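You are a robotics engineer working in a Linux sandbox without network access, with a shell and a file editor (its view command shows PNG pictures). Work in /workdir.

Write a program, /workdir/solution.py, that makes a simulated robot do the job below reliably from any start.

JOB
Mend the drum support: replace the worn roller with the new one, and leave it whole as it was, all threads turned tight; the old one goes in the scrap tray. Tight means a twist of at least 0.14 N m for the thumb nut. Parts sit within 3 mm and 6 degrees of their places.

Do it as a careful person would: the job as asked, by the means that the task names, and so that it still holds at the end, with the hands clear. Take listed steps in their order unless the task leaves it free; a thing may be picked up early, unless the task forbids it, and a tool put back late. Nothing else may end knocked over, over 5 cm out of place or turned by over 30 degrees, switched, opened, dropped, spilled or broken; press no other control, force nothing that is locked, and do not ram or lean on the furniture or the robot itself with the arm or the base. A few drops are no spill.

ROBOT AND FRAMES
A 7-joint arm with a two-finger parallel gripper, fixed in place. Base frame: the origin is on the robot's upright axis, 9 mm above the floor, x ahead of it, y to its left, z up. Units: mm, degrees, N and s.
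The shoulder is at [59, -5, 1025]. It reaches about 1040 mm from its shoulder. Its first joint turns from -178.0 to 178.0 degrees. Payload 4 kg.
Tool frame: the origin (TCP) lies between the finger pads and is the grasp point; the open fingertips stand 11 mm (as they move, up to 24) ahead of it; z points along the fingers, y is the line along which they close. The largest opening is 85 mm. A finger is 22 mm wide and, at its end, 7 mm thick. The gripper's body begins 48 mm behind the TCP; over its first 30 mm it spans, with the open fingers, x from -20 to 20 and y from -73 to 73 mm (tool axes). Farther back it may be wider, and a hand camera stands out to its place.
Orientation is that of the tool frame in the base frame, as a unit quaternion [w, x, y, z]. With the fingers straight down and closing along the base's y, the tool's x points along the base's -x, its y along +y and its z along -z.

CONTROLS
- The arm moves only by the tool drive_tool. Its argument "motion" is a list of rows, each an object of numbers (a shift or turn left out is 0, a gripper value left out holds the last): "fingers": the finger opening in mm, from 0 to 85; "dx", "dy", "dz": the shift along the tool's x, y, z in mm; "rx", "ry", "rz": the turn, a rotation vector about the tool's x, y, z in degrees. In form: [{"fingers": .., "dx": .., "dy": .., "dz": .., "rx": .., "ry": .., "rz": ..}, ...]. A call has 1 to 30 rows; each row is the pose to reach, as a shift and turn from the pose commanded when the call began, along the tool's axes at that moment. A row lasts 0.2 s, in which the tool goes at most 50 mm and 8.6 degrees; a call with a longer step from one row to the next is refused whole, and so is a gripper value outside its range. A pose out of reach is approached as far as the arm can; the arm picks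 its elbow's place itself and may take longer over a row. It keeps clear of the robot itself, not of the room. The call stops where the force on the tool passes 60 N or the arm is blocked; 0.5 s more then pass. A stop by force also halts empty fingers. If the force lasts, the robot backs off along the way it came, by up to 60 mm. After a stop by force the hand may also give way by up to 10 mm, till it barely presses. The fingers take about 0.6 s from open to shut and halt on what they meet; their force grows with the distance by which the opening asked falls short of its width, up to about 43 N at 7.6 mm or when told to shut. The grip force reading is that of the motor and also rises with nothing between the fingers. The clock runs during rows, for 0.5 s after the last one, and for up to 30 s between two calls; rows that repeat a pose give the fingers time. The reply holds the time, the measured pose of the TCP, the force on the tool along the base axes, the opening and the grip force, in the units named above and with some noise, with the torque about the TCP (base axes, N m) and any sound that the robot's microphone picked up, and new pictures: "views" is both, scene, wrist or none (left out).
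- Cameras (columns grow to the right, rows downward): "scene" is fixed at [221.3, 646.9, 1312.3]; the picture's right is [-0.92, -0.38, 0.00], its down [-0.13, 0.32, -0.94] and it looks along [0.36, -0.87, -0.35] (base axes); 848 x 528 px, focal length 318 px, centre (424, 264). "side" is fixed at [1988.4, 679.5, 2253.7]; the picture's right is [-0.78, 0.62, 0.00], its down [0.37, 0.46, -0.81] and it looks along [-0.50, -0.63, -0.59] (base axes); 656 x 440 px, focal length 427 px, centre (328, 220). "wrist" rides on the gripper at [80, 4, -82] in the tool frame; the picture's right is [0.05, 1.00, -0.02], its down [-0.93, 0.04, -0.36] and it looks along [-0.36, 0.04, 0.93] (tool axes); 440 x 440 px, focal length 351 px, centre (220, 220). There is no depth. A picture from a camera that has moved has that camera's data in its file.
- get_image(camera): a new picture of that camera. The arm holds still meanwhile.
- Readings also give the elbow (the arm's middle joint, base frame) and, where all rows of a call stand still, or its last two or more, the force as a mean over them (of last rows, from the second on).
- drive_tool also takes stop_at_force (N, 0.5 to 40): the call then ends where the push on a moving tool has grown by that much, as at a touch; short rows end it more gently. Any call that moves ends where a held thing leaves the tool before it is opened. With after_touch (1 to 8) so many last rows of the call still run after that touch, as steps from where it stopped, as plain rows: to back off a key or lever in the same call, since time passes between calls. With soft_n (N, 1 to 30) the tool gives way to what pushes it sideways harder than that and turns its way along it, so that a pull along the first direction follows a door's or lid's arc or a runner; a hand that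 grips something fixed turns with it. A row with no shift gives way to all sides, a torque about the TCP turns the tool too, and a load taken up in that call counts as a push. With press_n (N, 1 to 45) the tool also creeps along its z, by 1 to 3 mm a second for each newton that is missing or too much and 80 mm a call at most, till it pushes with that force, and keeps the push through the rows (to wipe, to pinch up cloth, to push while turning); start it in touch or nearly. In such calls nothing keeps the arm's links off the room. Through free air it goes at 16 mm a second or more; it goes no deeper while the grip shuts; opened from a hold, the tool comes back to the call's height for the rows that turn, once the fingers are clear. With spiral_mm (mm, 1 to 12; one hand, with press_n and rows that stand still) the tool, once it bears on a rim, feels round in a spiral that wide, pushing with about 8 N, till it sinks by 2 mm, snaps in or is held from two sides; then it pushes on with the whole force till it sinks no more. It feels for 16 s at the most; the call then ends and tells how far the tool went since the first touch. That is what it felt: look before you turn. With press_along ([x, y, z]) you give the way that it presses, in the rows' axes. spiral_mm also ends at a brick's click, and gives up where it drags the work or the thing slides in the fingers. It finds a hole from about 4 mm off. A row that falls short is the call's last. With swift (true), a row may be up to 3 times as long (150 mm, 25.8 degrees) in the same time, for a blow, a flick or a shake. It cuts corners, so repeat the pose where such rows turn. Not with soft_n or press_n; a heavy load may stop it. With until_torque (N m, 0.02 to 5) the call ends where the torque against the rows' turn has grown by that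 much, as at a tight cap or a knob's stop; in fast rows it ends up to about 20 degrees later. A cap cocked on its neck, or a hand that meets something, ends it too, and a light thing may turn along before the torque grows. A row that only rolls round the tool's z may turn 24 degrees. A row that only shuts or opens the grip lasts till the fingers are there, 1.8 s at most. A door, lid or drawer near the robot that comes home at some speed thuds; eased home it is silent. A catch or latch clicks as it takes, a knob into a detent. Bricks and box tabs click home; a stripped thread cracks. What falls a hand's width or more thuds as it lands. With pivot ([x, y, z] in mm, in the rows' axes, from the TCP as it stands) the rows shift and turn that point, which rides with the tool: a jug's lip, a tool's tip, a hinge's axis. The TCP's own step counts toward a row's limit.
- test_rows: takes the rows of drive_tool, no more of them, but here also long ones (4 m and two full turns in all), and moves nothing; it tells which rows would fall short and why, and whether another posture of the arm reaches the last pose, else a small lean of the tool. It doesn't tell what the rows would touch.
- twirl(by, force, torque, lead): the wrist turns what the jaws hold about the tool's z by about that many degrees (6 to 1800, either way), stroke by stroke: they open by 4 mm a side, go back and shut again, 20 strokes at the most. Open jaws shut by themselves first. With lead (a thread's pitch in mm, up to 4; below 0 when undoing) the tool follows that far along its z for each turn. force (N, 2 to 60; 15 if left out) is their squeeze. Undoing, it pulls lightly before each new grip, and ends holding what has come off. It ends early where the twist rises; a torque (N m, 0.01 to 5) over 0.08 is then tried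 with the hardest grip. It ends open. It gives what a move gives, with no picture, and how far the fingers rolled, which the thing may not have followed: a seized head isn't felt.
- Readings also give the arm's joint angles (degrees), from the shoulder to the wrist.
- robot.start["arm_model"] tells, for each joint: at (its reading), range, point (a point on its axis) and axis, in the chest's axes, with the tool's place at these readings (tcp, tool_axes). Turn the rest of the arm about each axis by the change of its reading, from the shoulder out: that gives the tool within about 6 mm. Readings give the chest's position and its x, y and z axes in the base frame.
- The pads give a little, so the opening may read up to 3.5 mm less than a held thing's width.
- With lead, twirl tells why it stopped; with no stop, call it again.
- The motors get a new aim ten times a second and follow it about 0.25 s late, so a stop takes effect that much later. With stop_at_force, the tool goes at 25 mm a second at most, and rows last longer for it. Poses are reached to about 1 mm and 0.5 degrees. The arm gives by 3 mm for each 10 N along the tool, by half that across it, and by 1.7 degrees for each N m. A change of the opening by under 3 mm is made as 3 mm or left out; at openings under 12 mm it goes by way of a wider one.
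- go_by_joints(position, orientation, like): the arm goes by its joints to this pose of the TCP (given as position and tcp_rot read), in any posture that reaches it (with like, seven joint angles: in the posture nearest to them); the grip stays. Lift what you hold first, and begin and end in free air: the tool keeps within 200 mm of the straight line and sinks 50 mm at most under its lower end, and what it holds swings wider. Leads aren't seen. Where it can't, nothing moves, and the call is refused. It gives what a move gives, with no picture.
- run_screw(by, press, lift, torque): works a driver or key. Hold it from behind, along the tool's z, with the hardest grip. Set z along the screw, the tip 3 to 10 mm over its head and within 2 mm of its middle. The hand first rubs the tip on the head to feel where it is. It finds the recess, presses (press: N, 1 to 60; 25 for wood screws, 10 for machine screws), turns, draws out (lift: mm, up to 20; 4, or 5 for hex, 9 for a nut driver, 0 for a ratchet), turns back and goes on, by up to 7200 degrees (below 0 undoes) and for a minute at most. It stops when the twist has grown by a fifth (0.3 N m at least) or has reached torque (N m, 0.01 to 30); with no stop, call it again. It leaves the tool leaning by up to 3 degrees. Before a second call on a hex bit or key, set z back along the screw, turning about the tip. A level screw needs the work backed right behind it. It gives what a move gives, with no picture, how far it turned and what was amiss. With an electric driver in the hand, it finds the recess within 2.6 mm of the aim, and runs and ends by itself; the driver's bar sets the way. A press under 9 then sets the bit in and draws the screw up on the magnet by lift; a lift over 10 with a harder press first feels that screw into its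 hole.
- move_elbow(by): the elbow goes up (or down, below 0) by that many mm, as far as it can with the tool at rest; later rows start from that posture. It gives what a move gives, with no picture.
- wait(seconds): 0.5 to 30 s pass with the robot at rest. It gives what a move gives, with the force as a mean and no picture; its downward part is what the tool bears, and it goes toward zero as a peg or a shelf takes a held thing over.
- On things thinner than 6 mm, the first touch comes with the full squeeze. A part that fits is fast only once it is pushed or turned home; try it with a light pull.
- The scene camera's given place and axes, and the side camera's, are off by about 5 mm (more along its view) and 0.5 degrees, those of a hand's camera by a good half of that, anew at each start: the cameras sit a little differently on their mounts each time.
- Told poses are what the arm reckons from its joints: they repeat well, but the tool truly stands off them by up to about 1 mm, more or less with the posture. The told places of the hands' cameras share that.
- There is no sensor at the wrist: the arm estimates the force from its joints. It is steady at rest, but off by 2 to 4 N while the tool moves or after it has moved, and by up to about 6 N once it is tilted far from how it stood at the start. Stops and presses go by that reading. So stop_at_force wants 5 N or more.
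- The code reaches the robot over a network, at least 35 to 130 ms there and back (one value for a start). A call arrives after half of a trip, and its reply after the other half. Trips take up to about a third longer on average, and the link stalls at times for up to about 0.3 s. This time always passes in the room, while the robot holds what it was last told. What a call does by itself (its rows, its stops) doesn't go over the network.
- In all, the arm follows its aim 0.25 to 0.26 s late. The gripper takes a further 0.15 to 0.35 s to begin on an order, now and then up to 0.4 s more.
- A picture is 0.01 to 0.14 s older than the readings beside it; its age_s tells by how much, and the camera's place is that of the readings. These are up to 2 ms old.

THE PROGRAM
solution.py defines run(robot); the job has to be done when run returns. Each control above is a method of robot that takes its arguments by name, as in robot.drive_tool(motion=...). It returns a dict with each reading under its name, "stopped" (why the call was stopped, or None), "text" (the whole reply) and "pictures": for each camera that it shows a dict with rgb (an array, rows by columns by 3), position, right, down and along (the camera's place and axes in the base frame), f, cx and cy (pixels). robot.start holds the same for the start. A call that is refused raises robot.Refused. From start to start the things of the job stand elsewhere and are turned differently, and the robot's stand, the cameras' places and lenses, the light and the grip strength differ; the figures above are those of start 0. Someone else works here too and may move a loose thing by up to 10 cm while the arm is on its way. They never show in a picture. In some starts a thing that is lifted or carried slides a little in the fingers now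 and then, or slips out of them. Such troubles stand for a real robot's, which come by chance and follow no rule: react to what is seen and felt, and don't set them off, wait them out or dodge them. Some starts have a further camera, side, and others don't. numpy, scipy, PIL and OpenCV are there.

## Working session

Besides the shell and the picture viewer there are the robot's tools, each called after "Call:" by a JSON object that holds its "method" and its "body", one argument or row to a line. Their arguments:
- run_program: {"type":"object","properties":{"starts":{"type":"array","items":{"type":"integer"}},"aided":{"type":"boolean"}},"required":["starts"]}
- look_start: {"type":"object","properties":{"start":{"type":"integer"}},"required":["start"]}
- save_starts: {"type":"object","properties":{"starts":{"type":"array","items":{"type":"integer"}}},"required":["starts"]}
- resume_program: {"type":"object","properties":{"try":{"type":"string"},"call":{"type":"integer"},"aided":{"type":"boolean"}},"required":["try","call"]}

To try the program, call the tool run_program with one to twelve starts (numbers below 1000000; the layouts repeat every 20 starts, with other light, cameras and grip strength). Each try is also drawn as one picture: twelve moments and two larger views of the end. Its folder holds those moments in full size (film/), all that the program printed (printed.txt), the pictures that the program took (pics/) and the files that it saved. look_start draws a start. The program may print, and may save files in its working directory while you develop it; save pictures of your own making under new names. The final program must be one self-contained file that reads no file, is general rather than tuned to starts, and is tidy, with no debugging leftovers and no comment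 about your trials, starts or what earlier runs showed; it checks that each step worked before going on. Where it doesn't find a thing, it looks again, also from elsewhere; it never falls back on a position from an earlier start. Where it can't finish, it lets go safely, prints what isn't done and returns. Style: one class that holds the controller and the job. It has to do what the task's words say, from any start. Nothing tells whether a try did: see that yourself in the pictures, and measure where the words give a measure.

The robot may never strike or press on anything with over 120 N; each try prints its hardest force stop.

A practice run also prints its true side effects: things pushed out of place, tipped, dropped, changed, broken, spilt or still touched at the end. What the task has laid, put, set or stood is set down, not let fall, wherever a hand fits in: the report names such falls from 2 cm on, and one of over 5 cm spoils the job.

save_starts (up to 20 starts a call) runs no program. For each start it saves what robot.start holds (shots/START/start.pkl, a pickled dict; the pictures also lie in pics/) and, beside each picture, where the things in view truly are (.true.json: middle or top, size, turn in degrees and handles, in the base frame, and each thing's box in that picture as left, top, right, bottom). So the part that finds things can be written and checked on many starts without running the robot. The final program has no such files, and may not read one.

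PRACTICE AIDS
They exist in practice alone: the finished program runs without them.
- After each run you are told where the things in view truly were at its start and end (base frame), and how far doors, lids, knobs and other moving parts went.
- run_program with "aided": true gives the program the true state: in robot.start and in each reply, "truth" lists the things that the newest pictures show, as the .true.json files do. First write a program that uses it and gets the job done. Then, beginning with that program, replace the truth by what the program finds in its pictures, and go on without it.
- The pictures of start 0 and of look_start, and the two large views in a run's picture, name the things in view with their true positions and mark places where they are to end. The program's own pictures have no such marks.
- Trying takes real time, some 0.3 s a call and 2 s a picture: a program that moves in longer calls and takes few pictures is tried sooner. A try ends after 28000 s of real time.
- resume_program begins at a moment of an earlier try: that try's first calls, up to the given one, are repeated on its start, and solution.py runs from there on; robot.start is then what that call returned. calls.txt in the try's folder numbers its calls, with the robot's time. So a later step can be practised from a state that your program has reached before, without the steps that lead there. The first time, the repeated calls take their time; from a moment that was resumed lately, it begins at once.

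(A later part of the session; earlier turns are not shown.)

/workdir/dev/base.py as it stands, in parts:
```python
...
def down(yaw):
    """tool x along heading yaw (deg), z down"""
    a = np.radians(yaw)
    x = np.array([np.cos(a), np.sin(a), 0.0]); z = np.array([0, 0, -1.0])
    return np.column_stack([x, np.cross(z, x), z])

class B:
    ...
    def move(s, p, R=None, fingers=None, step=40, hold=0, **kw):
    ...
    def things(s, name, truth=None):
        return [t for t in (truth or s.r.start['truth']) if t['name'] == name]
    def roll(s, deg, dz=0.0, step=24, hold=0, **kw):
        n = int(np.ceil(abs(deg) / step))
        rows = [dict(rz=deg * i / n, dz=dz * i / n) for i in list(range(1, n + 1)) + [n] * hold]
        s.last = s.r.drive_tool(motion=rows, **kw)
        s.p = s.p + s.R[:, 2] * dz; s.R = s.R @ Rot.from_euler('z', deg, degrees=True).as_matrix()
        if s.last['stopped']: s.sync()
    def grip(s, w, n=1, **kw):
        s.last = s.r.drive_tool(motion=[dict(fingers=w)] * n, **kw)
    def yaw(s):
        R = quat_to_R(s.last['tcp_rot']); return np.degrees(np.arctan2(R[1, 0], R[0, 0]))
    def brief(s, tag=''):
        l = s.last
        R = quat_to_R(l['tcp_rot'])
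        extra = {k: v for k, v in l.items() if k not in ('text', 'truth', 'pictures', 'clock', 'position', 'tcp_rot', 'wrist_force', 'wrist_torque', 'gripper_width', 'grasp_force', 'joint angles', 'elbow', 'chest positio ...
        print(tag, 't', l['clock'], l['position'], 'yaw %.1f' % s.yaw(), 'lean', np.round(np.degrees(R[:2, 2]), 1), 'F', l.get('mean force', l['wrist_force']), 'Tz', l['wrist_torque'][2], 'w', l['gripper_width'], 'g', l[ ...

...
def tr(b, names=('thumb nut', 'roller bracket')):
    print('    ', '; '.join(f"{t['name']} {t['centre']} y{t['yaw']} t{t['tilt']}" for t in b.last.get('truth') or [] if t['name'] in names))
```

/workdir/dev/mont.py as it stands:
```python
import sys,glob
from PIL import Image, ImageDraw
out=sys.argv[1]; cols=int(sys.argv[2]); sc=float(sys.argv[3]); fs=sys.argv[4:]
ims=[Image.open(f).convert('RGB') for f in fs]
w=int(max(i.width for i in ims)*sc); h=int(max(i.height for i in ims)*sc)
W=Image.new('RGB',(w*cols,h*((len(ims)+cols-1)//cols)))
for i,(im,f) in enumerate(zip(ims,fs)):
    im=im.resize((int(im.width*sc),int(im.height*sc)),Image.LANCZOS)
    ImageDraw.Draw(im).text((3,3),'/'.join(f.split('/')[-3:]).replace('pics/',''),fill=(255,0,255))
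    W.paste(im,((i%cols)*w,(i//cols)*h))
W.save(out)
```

View /workdir/pics/a.png

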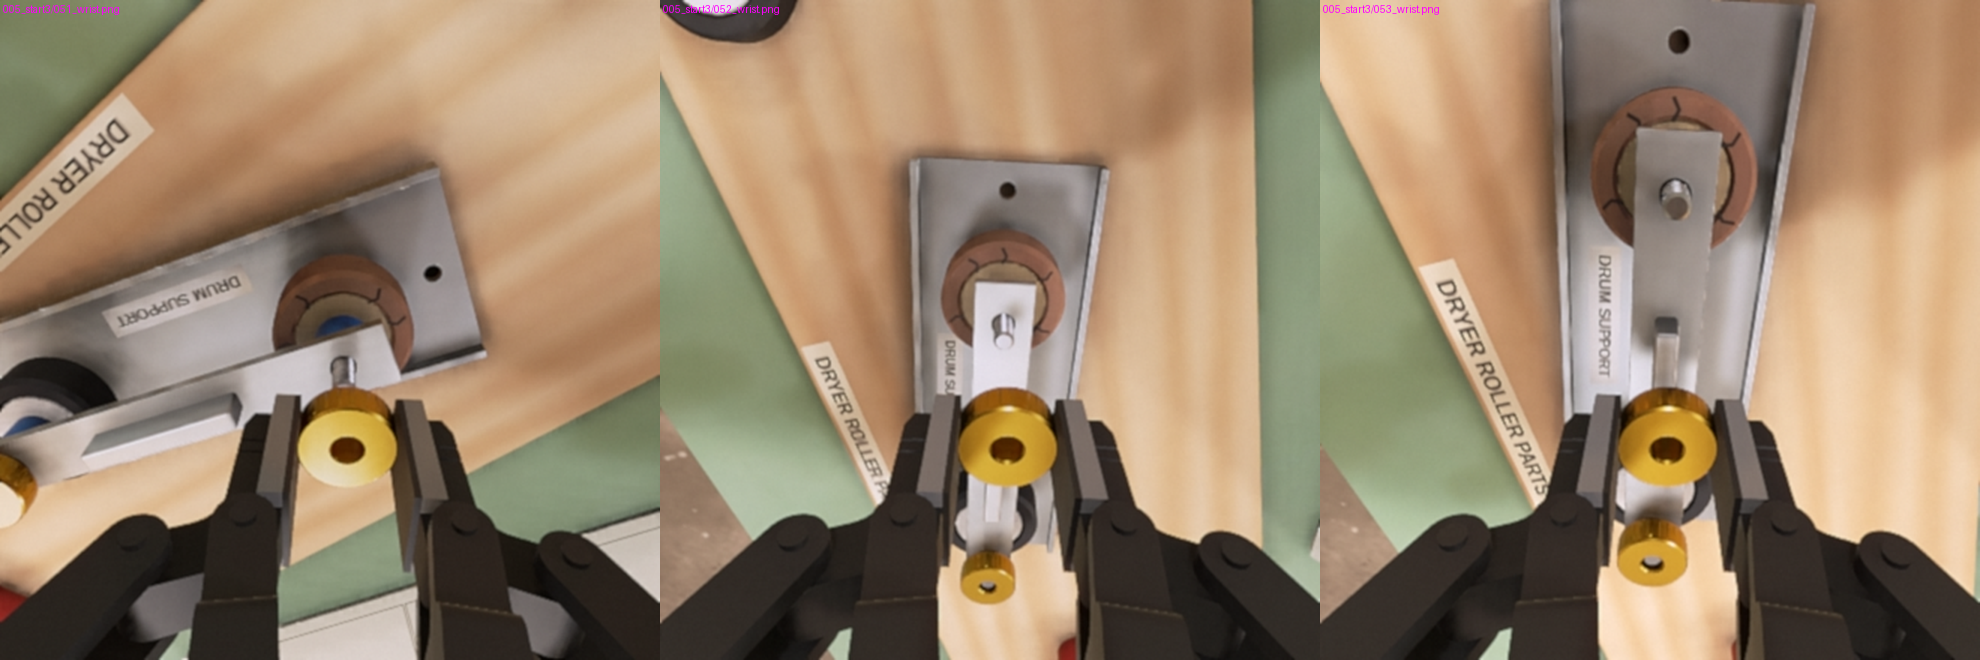

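```bash
cd /workdir && cat >> dev/base.py <<'EOF'

def turn_to(b, yaw_now, yaw):
    if abs(yaw - yaw_now) > 0.1: b.roll(yaw_now - yaw)
    return yaw

def lower(b, p, R, f=6):
    b.move(p, R, step=4, stop_at_force=f)
EOF
cat dev/base.py > solution.py; cat >> solution.py <<'EOF'

ALL = ('thumb nut', 'roller bracket', 'keeper bar', 'spacer', 'worn roller', 'new roller')
def probe(b, R, xy, z_free, z_in, offs, tag):
    for o in offs:
        q = np.array([xy[0], xy[1], 0]) + o * R[:, 0]
        b.move(q + [0, 0, z_free], R, step=8, hold=1)
        b.move(q + [0, 0, z_in], R, step=2, stop_at_force=7); b.brief(f'{tag} off {o}')
        b.move(q + [0, 0, z_free], R, step=8)

def park(b, R, xy, z, w, zs=880):
    b.move([b.p[0], b.p[1], zs], R)
    b.move([xy[0], xy[1], zs], R)
    b.move([xy[0], xy[1], z + 5], R)
    b.move([xy[0], xy[1], z - 3], R, step=2, stop_at_force=5); b.brief('set')
    b.grip(w, views='wrist'); tr(b, ALL)
    b.move([xy[0], xy[1], z + 60], R, views='wrist', hold=1)
    b.move(np.array([xy[0], xy[1], z + 75]) - 60 * R[:, 0], R, views='wrist', hold=1)
    b.move([b.p[0], b.p[1], zs], R)

def run(robot):
    b = B(robot); b.brief('start')
    A = np.array([522.0, 308.9]); Bq = np.array([570.2, 188.4]); C = (A + Bq) / 2
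    R = down(112); zb = 747
    b.move([A[0], A[1], 850], R, hold=1)
    probe(b, R, A, 848, 840, (1, -1, 2, -2), 'nut')
    park(b, R, (440, 420), 837.7 - 63, 45)
    b.move([Bq[0], Bq[1], 880], R, views='wrist', hold=1); tr(b, ALL)
    z = 832.5
    b.move([Bq[0], Bq[1], z], R, fingers=37)
    y = turn_to(b, 112, 20 - 160)
    for k in range(8):
        b.grip(15)
        b.move([Bq[0], Bq[1], z + 1.0])
        b.roll(-320, dz=-1.05); y += 320; b.brief('turn')
        b.move([Bq[0], Bq[1], z + 3.2], hold=2); b.brief('pull')
        if b.last['position'][2] > z + 2.4 and b.last['wrist_force'][2] > -3: break
        z += 1.05
        b.move([Bq[0], Bq[1], z])
        b.grip(37)
        b.roll(320); y -= 320
    b.move([Bq[0], Bq[1], 860], step=5); b.brief('off')
    y = turn_to(b, y, 112)
    park(b, R, (400, 470), b.p[2] * 0 + z + 1.0 - 63, 45)
    # bar
    b.move([C[0], C[1], 960], R, fingers=85, views='wrist', hold=1)
    b.move([C[0], C[1], 880], R, fingers=30, views='wrist', hold=1); tr(b, ALL)
    zg = 806.5 + 24
    b.move([C[0], C[1], zg], R, hold=1); b.grip(0, 2, views='wrist'); b.brief('bar')
    b.move([C[0], C[1], zg + 22], R, step=4, views='wrist', hold=1); b.brief('bar up'); tr(b, ALL)
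    probe(b, R, C, zg + 22, zg + 10, (0, 1, -1, 2), 'bar')
    b.move([C[0], C[1], zg + 70], R, views='wrist', hold=1); tr(b, ALL)
    park(b, R, (620, 280), zg - 52, 30)
    b.move([C[0], C[1], 960], R, fingers=85, views='wrist', hold=1)
    # spacer
    b.move([A[0], A[1], 860], R, fingers=40, views='wrist', hold=1)
    zg = 787 + 24
    b.move([A[0], A[1], zg], R, hold=1); b.grip(10, 2, views='wrist'); b.brief('spacer')
    b.move([A[0], A[1], zg + 37], R, step=5, views='wrist', hold=1); b.brief('spacer up'); tr(b, ALL)
    probe(b, R, A, zg + 37, zg + 26, (0, 1, -1, 2), 'spacer')
    park(b, R, (440, 340), zg - 37, 40)
    # roller
    b.move([A[0], A[1], 860], R, fingers=75, views='wrist', hold=1)
    zg = 768 + 21
    b.move([A[0], A[1], zg], R, hold=1); b.grip(40, 2, views='wrist'); b.brief('roller')
    b.move([A[0], A[1], zg + 57], R, step=5, views='wrist', hold=1); b.brief('roller up'); tr(b, ALL)
    probe(b, R, A, zg + 57, zg + 46, (0, 1, -1, 2), 'roller')
    b.move([A[0], A[1], zg + 125], R, views='wrist', hold=1); tr(b, ALL)
    b.move(np.array([A[0], A[1], zg + 65]) - 60 * R[:, 0], R, views='wrist', hold=1)
    R2 = R @ Rot.from_euler('y', -30, degrees=True).as_matrix()
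    b.move(np.array([A[0], A[1], zg + 80]) + 20 * R[:, 0], R2, views='wrist', hold=1)
EOF
```

```text
(no output)
```

Call:
{"method": "resume_program", "body": {
  "try": "004_start3",
  "call": 39,
  "aided": true
}}

```text
start 3: the program ran to its end; ended at 411 s after 136 calls; force stops 0; side effects: dr worn is still touched; picture: runs/006_start3/film.png
truly, at the start (base frame, mm): roller bracket middle [546.0, 249.0, 782.0], turned -68.0 degrees; new roller middle [379.0, 376.0, 757.0], turned -12.0 degrees; new roller middle [570.0, 188.0, 774.0], turned -68.0 degrees; keeper bar middle [546.0, 249.0, 807.0], turned -68.0 degrees; thumb nut middle [522.0, 309.0, 812.0], turned 65.0 degrees; thumb nut middle [570.0, 188.0, 812.0], turned -110.0 degrees; worn roller middle [522.0, 309.0, 774.0], turned -68.0 degrees; scrap top [752.0, 76.0, 751.0], turned -34.0 degrees
truly, at the end (base frame, mm): roller bracket middle [546.0, 249.0, 782.0], turned -68.0 degrees; new roller middle [379.0, 376.0, 757.0], turned -12.0 degrees; spacer middle [440.0, 342.0, 754.0], turned -66.0 degrees; new roller middle [570.0, 189.0, 774.0], turned -68.0 degrees; spacer middle [570.0, 189.0, 791.0], turned -68.0 degrees; keeper bar middle [619.0, 281.0, 755.0], turned -68.0 degrees; thumb nut middle [440.0, 421.0, 754.0], turned -78.0 degrees; thumb nut middle [399.0, 470.0, 754.0], turned -21.0 degrees; worn roller middle [517.0, 320.0, 856.0], turned -69.0 degrees; scrap top [752.0, 76.0, 751.0], turned -34.0 degrees; dryer roller parts board middle [577.0, 243.0, 743.0], turned -51.0 degrees; drum support leaflet middle [775.0, 444.0, 871.0], turned -61.0 degrees; scrap tray middle [752.0, 76.0, 760.0], turned -34.0 degrees
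0] y-68.0 t0
spacer off 0 t 362.9 [522.1, 309.0, 836.6] yaw 111.8 lean [-0.   0.2] F [0.7, 1.6, 0.5] Tz 0.01 w 20.4 g 32.9 j1,7 24.0 67.3 
spacer off 1 t 366.7 [521.4, 310.3, 836.9] yaw 111.8 lean [-0.   0.2] F [0.0, 1.0, -0.2] Tz 0.13 w 20.4 g 32.8 j1,7 24.1 67.1 
spacer off -1 t 370.5 [521.8, 308.6, 836.6] yaw 111.8 lean [-0.   0.2] F [0.2, 1.8, 0.2] Tz 0.16 w 20.4 g 33.2 j1,7 23.9 67.2 
spacer off 2 t 374.4 [521.7, 310.6, 836.6] yaw 111.8 lean [-0.   0.2] F [1.4, -1.3, 0.9] Tz 0.15 w 20.4 g 33.4 j1,7 24.2 66.9 
set t 379.9 [440.4, 341.3, 773.8] yaw 111.8 lean [-0.1  0.3] F [-0.7, 0.5, 4.4] Tz 0.15 w 20.4 g 33.5 j1,7 32.4 56.9 
     roller bracket [548.0, 250.0, 782.0] y-69.0 t0; new roller [379.0, 376.0, 757.0] y-12.0 t0; spacer [440.0, 342.0, 754.0] y-66.0 t0; new roller [571.0, 189.0, 774.0] y-69.0 t0; keeper bar [619.0, 281.0, 755.0] y-68.0 t0; thumb nut [440.0, 421.0, 754.0] y-78.0 t0; thumb nut [399.0, 471.0, 754.0] y-21.0 t0; worn roller [525.0, 310.0, 774.0] y-69.0 t0
roller t 388.2 [522.5, 309.8, 789.5] yaw 111.8 lean [0.1 0.3] F [-0.53, 1.62, 0.95] Tz 0.21 w 50.8 g 35.4 j1,7 24.3 66.0 
roller up t 391.4 [521.8, 309.1, 846.3] yaw 111.8 lean [-0.1  0.3] F [0.1, 0.7, -1.3] Tz -0.07 w 50.8 g 35.8 j1,7 24.4 68.0 
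     roller bracket [546.0, 249.0, 782.0] y-68.0 t0; new roller [379.0, 376.0, 757.0] y-12.0 t0; spacer [440.0, 342.0, 754.0] y-66.0 t0; new roller [570.0, 189.0, 774.0] y-68.0 t0; spacer [570.0, 189.0, 791.0] y-68.0 t0; keeper bar [619.0, 281.0, 755.0] y-68.0 t0; thumb nut [440.0, 421.0, 754.0] y-78.0 t0; thumb nut [399.0, 470.0, 754.0] y-21.0 t0; worn roller [522.0, 309.0, 831.0] y-69.0 t0
roller off 0 t 394.2 [521.8, 309.4, 834.9] yaw 111.8 lean [-0.1  0.3] F [-0.2, 0.6, -0.2] Tz 0.06 w 50.8 g 35.9 j1,7 24.4 67.8 
roller off 1 t 398.0 [521.6, 310.0, 834.9] yaw 111.8 lean [-0.1  0.3] F [0.2, 0.5, -0.5] Tz 0.09 w 50.8 g 35.5 j1,7 24.5 67.7 
roller off -1 t 401.8 [522.3, 308.2, 834.4] yaw 111.8 lean [-0.1  0.3] F [0.1, 1.3, 0.6] Tz 0.29 w 50.8 g 36.1 j1,7 24.3 67.8 
roller off 2 t 405.6 [521.2, 310.6, 835.0] yaw 111.8 lean [-0.1  0.3] F [-0.6, 1.3, -0.2] Tz 0.16 w 50.8 g 35.0 j1,7 24.5 67.5 
     roller bracket [546.0, 249.0, 782.0] y-68.0 t0; new roller [379.0, 376.0, 757.0] y-12.0 t0; spacer [440.0, 342.0, 754.0] y-66.0 t0; new roller [570.0, 189.0, 774.0] y-68.0 t0; keeper bar [619.0, 281.0, 755.0] y-68.0 t0; thumb nut [440.0, 421.0, 754.0] y-78.0 t0; thumb nut [399.0, 470.0, 754.0] y-21.0 t0; worn roller [522.0, 308.0, 899.0] y-69.0 t0
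```

```bash
cd /workdir; d=$(ls -d runs/* | tail -1); sed -e 's/lean \[[^]]*\]//' -e 's/roller bracket/BR/' -e 's/thumb nut/N/g' -e 's/\.0//g' $d/printed.txt | head -42 | awk '{ if ($0 ~ /^ /) print substr($0,1,330); else print substr($0,1,140)}'; ls $d/pics | grep png | tr '\n' ' '; python3 dev/mont.py pics/a.png 6 0.75 $(ls $d/pics/*wrist.png)
```

```text
start t 198.2 [522.3, 308.8, 847.7] yaw 179.5  F [-02, 0.72, -1.25] Tz 09 w 25.6 g 34.2 j1,7 1.6 101.1 
nut off 1 t 203.5 [521.8, 309.6, 843.8] yaw 112.3  F [-0.2, 0.9, 0.1] Tz 09 w 25.6 g 33.4 j1,7 2 35.3 {'stopped': "stopped in row 4: the for
nut off -1 t 206.7 [521.3, 308.6, 839.9] yaw 111.8  F [1, 1.8, 0.2] Tz 0.27 w 25.6 g 34.5 j1,7 1.9 34.7 
nut off 2 t 210 [520.7, 311.6, 845.2] yaw 111.8  F [1.2, 1.1, 1.4] Tz 0.17 w 25.6 g 33.7 j1,7 2.4 34.9 {'stopped': "stopped in row 4: the fo
nut off -2 t 213.5 [522.9, 306.7, 845.4] yaw 112.4  F [0.2, 1.3, 2] Tz 0.16 w 25.6 g 34.4 j1,7 1.8 36 {'stopped': "stopped in row 4: the for
set t 219.4 [440.5, 421, 774.8] yaw 111.8  F [-0.2, 1.4, 1.1] Tz 0.35 w 25.6 g 34 j1,7 17.6 21.1 {'stopped': "stopped in row 4: the force on
     BR [546, 249, 782] y-68 t0; new roller [379, 376, 757] y-12 t0; new roller [570, 189, 774] y-68 t0; keeper bar [546, 249, 807] y-68 t0; N [440, 421, 754] y-78 t0; N [570, 189, 812] y-110 t0; worn roller [522, 309, 774] y-68 t0
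     BR [546, 249, 782] y-68 t0; new roller [379, 376, 757] y-12 t0; new roller [570, 189, 774] y-68 t0; keeper bar [546, 249, 807] y-68 t0; N [440, 421, 754] y-78 t0; N [570, 189, 812] y-110 t0; worn roller [522, 309, 774] y-68 t0
turn t 239.3 [570.4, 187.4, 833.7] yaw -179.7  F [0.9, 1.5, -4.4] Tz 03 w 26 g 36.4 j1,7 -9.1 122.8 
pull t 240.5 [570, 187.7, 834.6] yaw -179.8  F [0.72, -1.14, -4.65] Tz 08 w 26 g 36.8 j1,7 -8.9 122.7 
turn t 255.4 [570.8, 186.7, 835] yaw 180  F [-1.2, -0.2, -1.3] Tz 01 w 25.2 g 34.8 j1,7 -11.7 117.9 
pull t 256.6 [570.6, 187.2, 835] yaw 180  F [0.62, -0.69, -3.72] Tz 0 w 25.2 g 34.4 j1,7 -11.6 117.9 
turn t 270.5 [570.1, 187, 836.2] yaw -179.8  F [-0.2, 2.1, -2] Tz 0.18 w 25.6 g 34.3 j1,7 -10 121.2 
pull t 271.7 [569.9, 187.4, 836.2] yaw -179.9  F [1.17, 0.45, -4.13] Tz 0.17 w 25.6 g 34.2 j1,7 -9.9 121 
turn t 285.7 [570.6, 187.2, 837] yaw -179.9  F [-1.6, 0.9, -1.3] Tz 0.16 w 26 g 36.6 j1,7 -10.3 120.7 
pull t 286.9 [570.6, 187.2, 837] yaw 179.9  F [-0.34, 1.13, -3.55] Tz 0.16 w 26 g 36.3 j1,7 -10.2 120.5 
turn t 302.1 [569.9, 187.8, 839.4] yaw 179.9  F [0.5, 1.8, -0.5] Tz 0.16 w 25.2 g 35 j1,7 -9.3 122.1 
pull t 304.1 [569.9, 187.7, 839.9] yaw 179.8  F [0.44, 1.72, -0.7] Tz 0.12 w 25.2 g 35 j1,7 -9.3 122 
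off t 305.7 [569.7, 187.9, 859.9] yaw 179.8  F [0.8, 0.9, -1.3] Tz -03 w 25.2 g 34.1 j1,7 -9.5 123 
set t 313.3 [399.6, 470, 774.8] yaw 111.9  F [-0.2, 0.6, 1.2] Tz 0.1 w 25.2 g 35.4 j1,7 46.8 48 {'stopped': "stopped in row 4: the force on 
     BR [545, 249, 782] y-68 t0; new roller [379, 376, 757] y-12 t0; new roller [570, 189, 774] y-68 t0; keeper bar [545, 249, 807] y-68 t0; N [440, 421, 754] y-78 t0; N [399, 470, 754] y-21 t0; worn roller [521, 309, 774] y-68 t0
     BR [545, 249, 782] y-68 t0; new roller [379, 376, 757] y-12 t0; new roller [570, 189, 774] y-68 t0; keeper bar [545, 249, 807] y-68 t0; N [440, 421, 754] y-78 t0; N [399, 470, 754] y-21 t0; worn roller [521, 309, 774] y-68 t0
bar t 324.1 [546.3, 247.9, 830.1] yaw 111.9  F [02, 1.23, 1.27] Tz 0.13 w 7.6 g 37.4 j1,7 17.8 74.1 
bar up t 326.1 [547, 248.1, 852.4] yaw 111.9  F [0, 1.4, -1.1] Tz 02 w 7.6 g 36.5 j1,7 17.5 74.5 
     BR [545, 249, 782] y-68 t0; new roller [379, 376, 757] y-12 t0; spacer [521, 309, 791] y-68 t0; new roller [570, 189, 774] y-68 t0; keeper bar [547, 249, 830] y-68 t0; N [440, 421, 754] y-78 t0; N [399, 470, 754] y-21 t0; worn roller [521, 309, 774] y-68 t0
bar off 0 t 329 [546.4, 248.6, 840.3] yaw 111.9  F [0.1, 1.1, -0.9] Tz 0.14 w 7.2 g 36.5 j1,7 18.4 75 
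bar off 1 t 332.8 [546.3, 249, 839.6] yaw 111.9  F [-1.5, 1.5, -1.2] Tz 09 w 7.2 g 36.6 j1,7 18.3 74.9 
bar off -1 t 336.6 [546.8, 247.3, 839.9] yaw 111.9  F [-0.3, 1.5, -0.2] Tz 0.15 w 7.2 g 37 j1,7 18.1 75 
bar off 2 t 340.2 [546.6, 250.2, 848.8] yaw 111.9  F [0.5, 1.1, 0.4] Tz 08 w 7.2 g 36.6 j1,7 18.3 74.8 {'stopped': "stopped in row 5: the fo
     BR [546, 249, 782] y-68 t0; new roller [379, 376, 757] y-12 t0; spacer [521, 309, 791] y-68 t0; new roller [570, 189, 774] y-68 t0; keeper bar [545, 249, 878] y-68 t1; N [440, 421, 754] y-78 t0; N [399, 470, 754] y-21 t0; worn roller [521, 309, 774] y-68 t0
set t 347 [619.1, 280.1, 778.2] yaw 112.4  F [0, 0.9, 1] Tz 0.27 w 7.2 g 36.2 j1,7 20 77.2 {'stopped': "stopped in row 4: the force on the t
     BR [546, 249, 782] y-68 t0; new roller [379, 376, 757] y-12 t0; new roller [570, 189, 774] y-68 t0; keeper bar [619, 281, 755] y-68 t0; N [440, 421, 754] y-78 t0; N [399, 470, 754] y-21 t0; worn roller [521, 309, 774] y-68 t0
spacer t 357.7 [522.1, 309, 810.8] yaw 111.8  F [-0.51, 0.78, 0.53] Tz 0.15 w 20.4 g 33.6 j1,7 24.3 66.9 
spacer up t 360.1 [521.8, 308.6, 848.1] yaw 111.8  F [0.6, 1.6, -0.8] Tz 0 w 20.4 g 33 j1,7 23.9 67.5 
     BR [546, 249, 782] y-68 t0; new roller [379, 376, 757] y-12 t0; spacer [521, 309, 829] y-66 t0; new roller [570, 189, 774] y-68 t0; spacer [570, 189, 791] y-68 t0; keeper bar [619, 281, 755] y-68 t0; N [440, 421, 754] y-78 t0; N [399, 470, 754] y-21 t0; worn roller [521, 309, 774] y-68 t0
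spacer off 0 t 362.9 [522.1, 309, 836.6] yaw 111.8  F [0.7, 1.6, 0.5] Tz 01 w 20.4 g 32.9 j1,7 24 67.3 
spacer off 1 t 366.7 [521.4, 310.3, 836.9] yaw 111.8  F [0, 1, -0.2] Tz 0.13 w 20.4 g 32.8 j1,7 24.1 67.1 
spacer off -1 t 370.5 [521.8, 308.6, 836.6] yaw 111.8  F [0.2, 1.8, 0.2] Tz 0.16 w 20.4 g 33.2 j1,7 23.9 67.2 
spacer off 2 t 374.4 [521.7, 310.6, 836.6] yaw 111.8  F [1.4, -1.3, 0.9] Tz 0.15 w 20.4 g 33.4 j1,7 24.2 66.9 
set t 379.9 [440.4, 341.3, 773.8] yaw 111.8  F [-0.7, 0.5, 4.4] Tz 0.15 w 20.4 g 33.5 j1,7 32.4 56.9 
     BR [548, 250, 782] y-69 t0; new roller [379, 376, 757] y-12 t0; spacer [440, 342, 754] y-66 t0; new roller [571, 189, 774] y-69 t0; keeper bar [619, 281, 755] y-68 t0; N [440, 421, 754] y-78 t0; N [399, 471, 754] y-21 t0; worn roller [525, 310, 774] y-69 t0
roller t 388.2 [522.5, 309.8, 789.5] yaw 111.8  F [-0.53, 1.62, 0.95] Tz 0.21 w 50.8 g 35.4 j1,7 24.3 66 
051_wrist.png 071_wrist.png 072_wrist.png 073_wrist.png 075_wrist.png 122_wrist.png 123_wrist.png 124_wrist.png 126_wrist.png 127_wrist.png 129_wrist.png 130_wrist.png 144_wrist.png 150_wrist.png 151_wrist.png 152_wrist.png 154_wrist.png 155_wrist.png 157_wrist.png 158_wrist.png 176_wrist.png 177_wrist.png 178_wrist.png 181_wrist.png 183_wrist.png 184_wrist.png 198_wrist.png 199_wrist.png 200_wrist.png 
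```

View /workdir/pics/a.png

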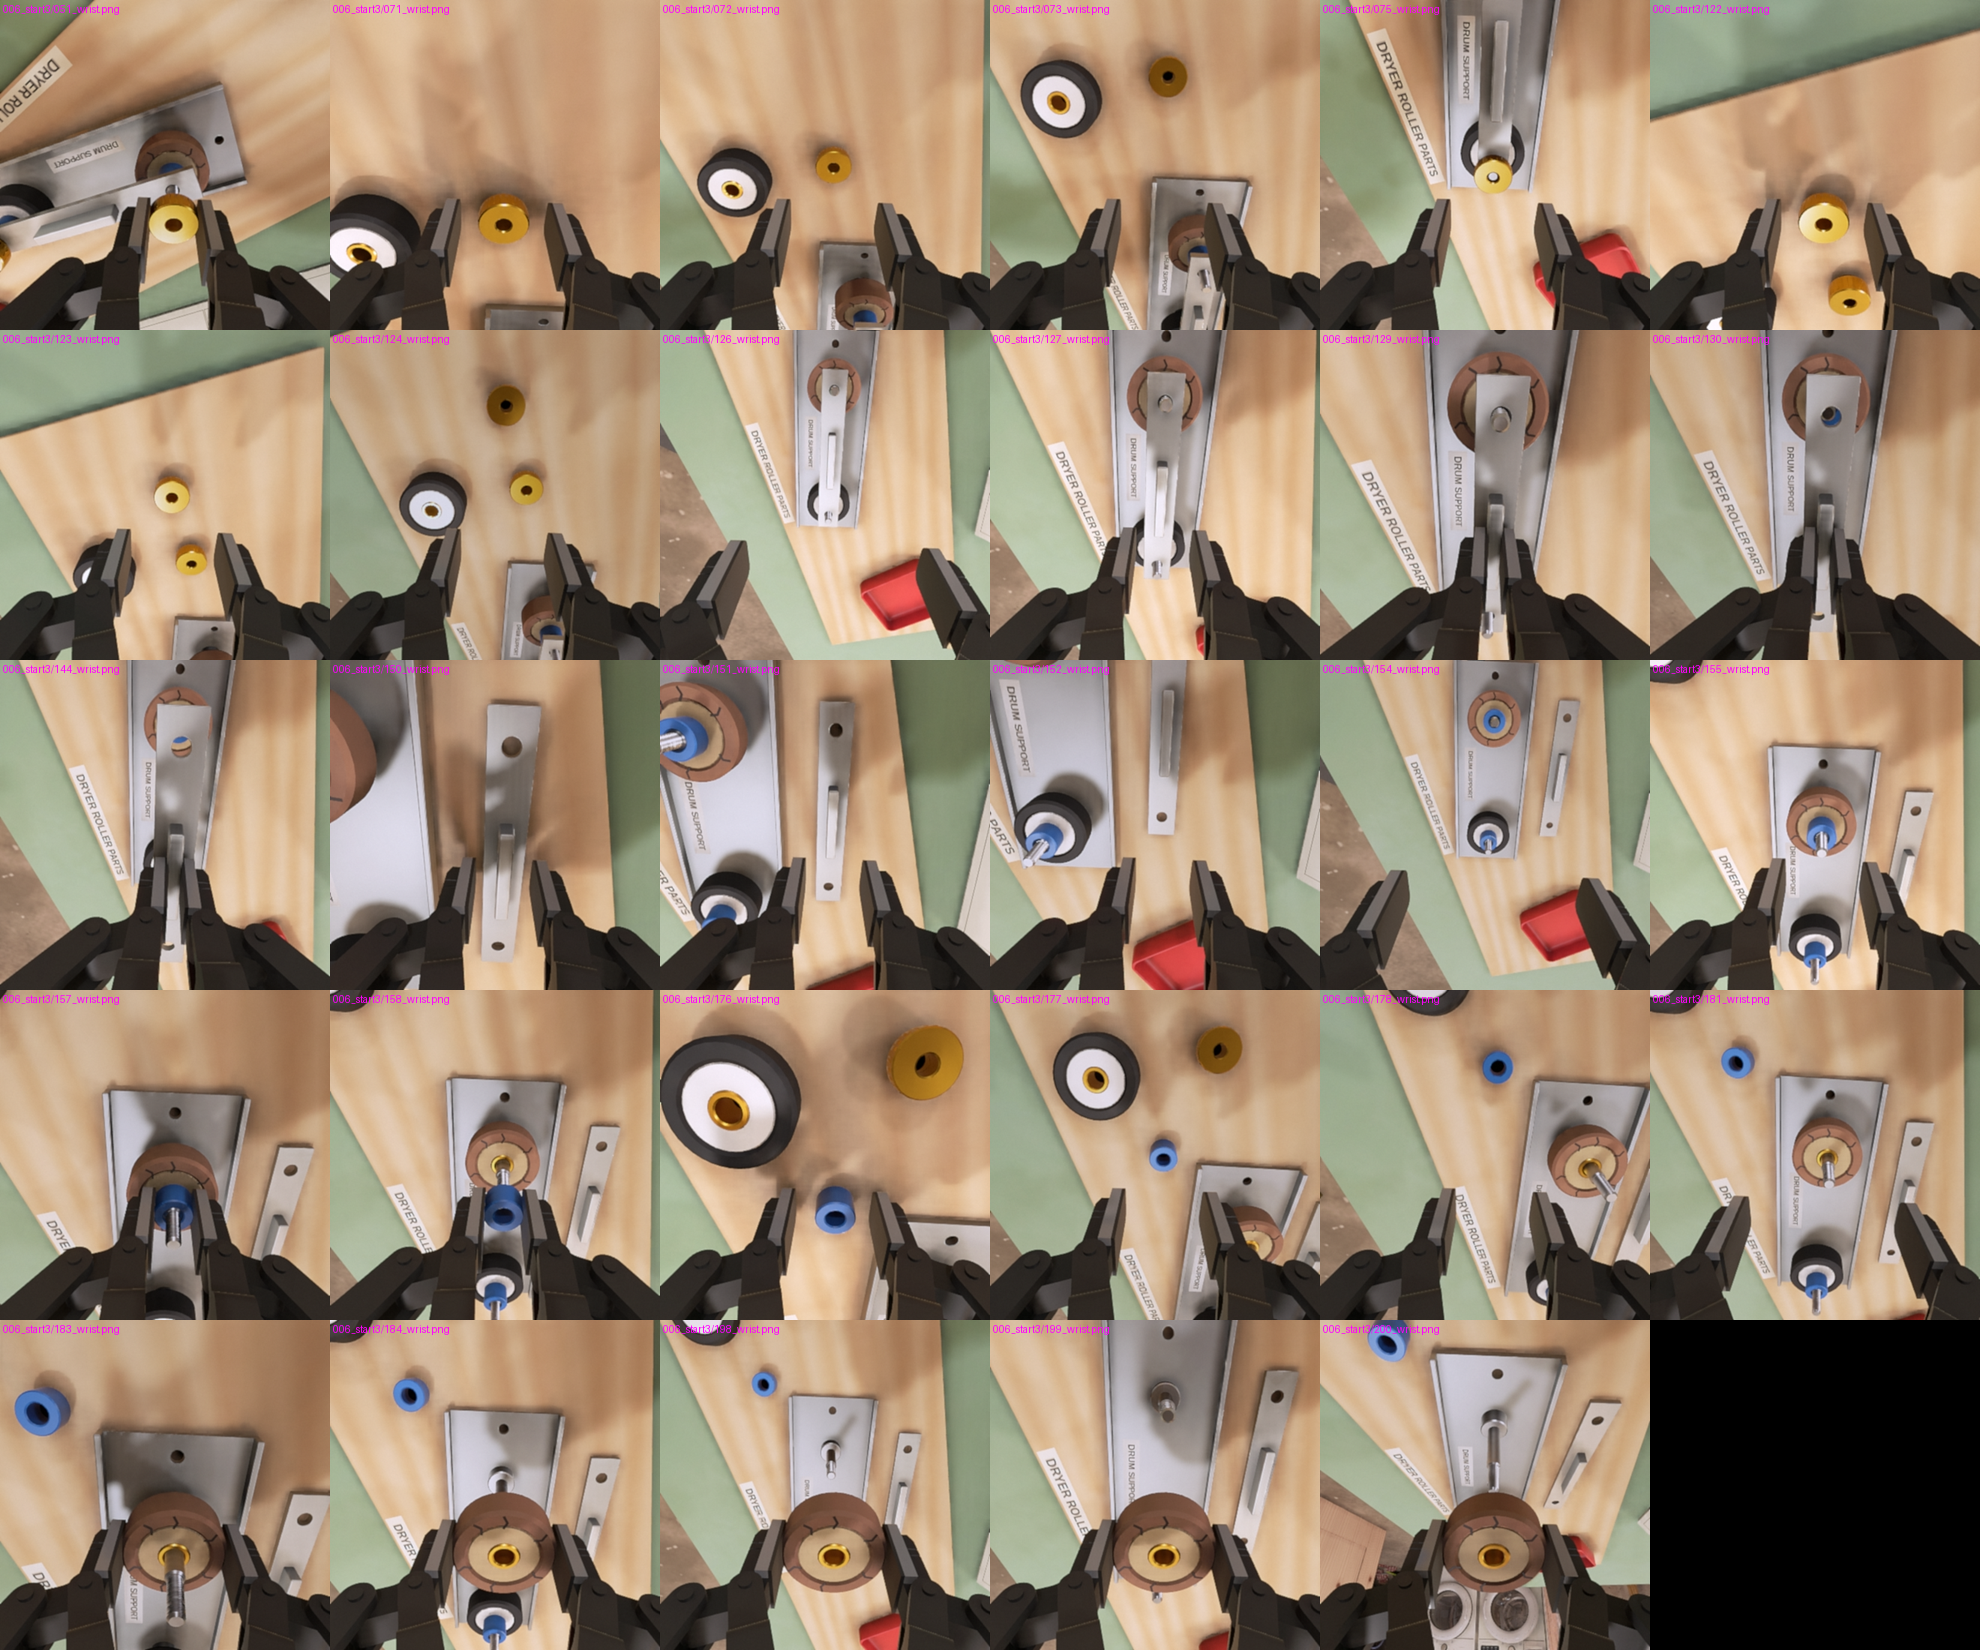

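```bash
cd /workdir && mkdir -p data && cp -r runs/006_start3/pics data/006_pics && cp -r runs/002_start3/pics data/002_pics && cat dev/base.py > solution.py; cat >> solution.py <<'EOF'

def go(b, p, yaw, **kw):
    p = np.array(p, float)
    d = b.R.T @ (p - b.p); turn = b.psi - yaw
    n = int(max(1, np.ceil(np.linalg.norm(d) / 45), np.ceil(abs(turn) / 22)))
    rows = [dict(dx=d[0] * i / n, dy=d[1] * i / n, dz=d[2] * i / n, rz=turn * i / n) for i in list(range(1, n + 1)) + [n]]
    try:
        b.last = b.r.drive_tool(motion=rows, **kw)
    except b.r.Refused as e:
        print('refused', e)
        b.roll(turn); b.psi = yaw
        return go(b, p, yaw, **kw)
    b.p = p; b.R = b.R @ Rot.from_euler('z', turn, degrees=True).as_matrix(); b.psi = yaw

def run(robot):
    b = B(robot); log = [robot.start]
    az = np.degrees(np.arctan2(b.p[1], b.p[0] - 60))
    guess = az + robot.start['joint angles'][6]
    b.psi = guess + (b.yaw() - guess + 180) % 360 - 180
    def shot(p, yaw):
        go(b, p, yaw, views='wrist'); b.brief(); log.append(b.last)
    br = b.things('roller bracket')[0]
    c = np.array(br['centre']); yaw = br['yaw']; top = br['foot_top_z'][1]
    u = np.array([np.cos(np.radians(yaw)), np.sin(np.radians(yaw)), 0]); c[2] = 0
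    t = b.things('scrap')[0]['top']; taz = np.degrees(np.arctan2(t[1], t[0]))
    b.move([b.p[0], b.p[1], 1110])
    for a in (taz, taz + 30):
        shot([560 * np.cos(np.radians(a)), 560 * np.sin(np.radians(a)), 1110], a)
    for y, h, dx in ((90, 150, 0), (90, 60, 0), (180, 60, -15), (180, 150, 0), (0, 150, 0), (0, 60, 15)):
        shot(c + dx * u + [0, 0, top + h], yaw + y)
    pickle.dump(log, open('log.pkl', 'wb'))
EOF
```

```text
(no output)
```

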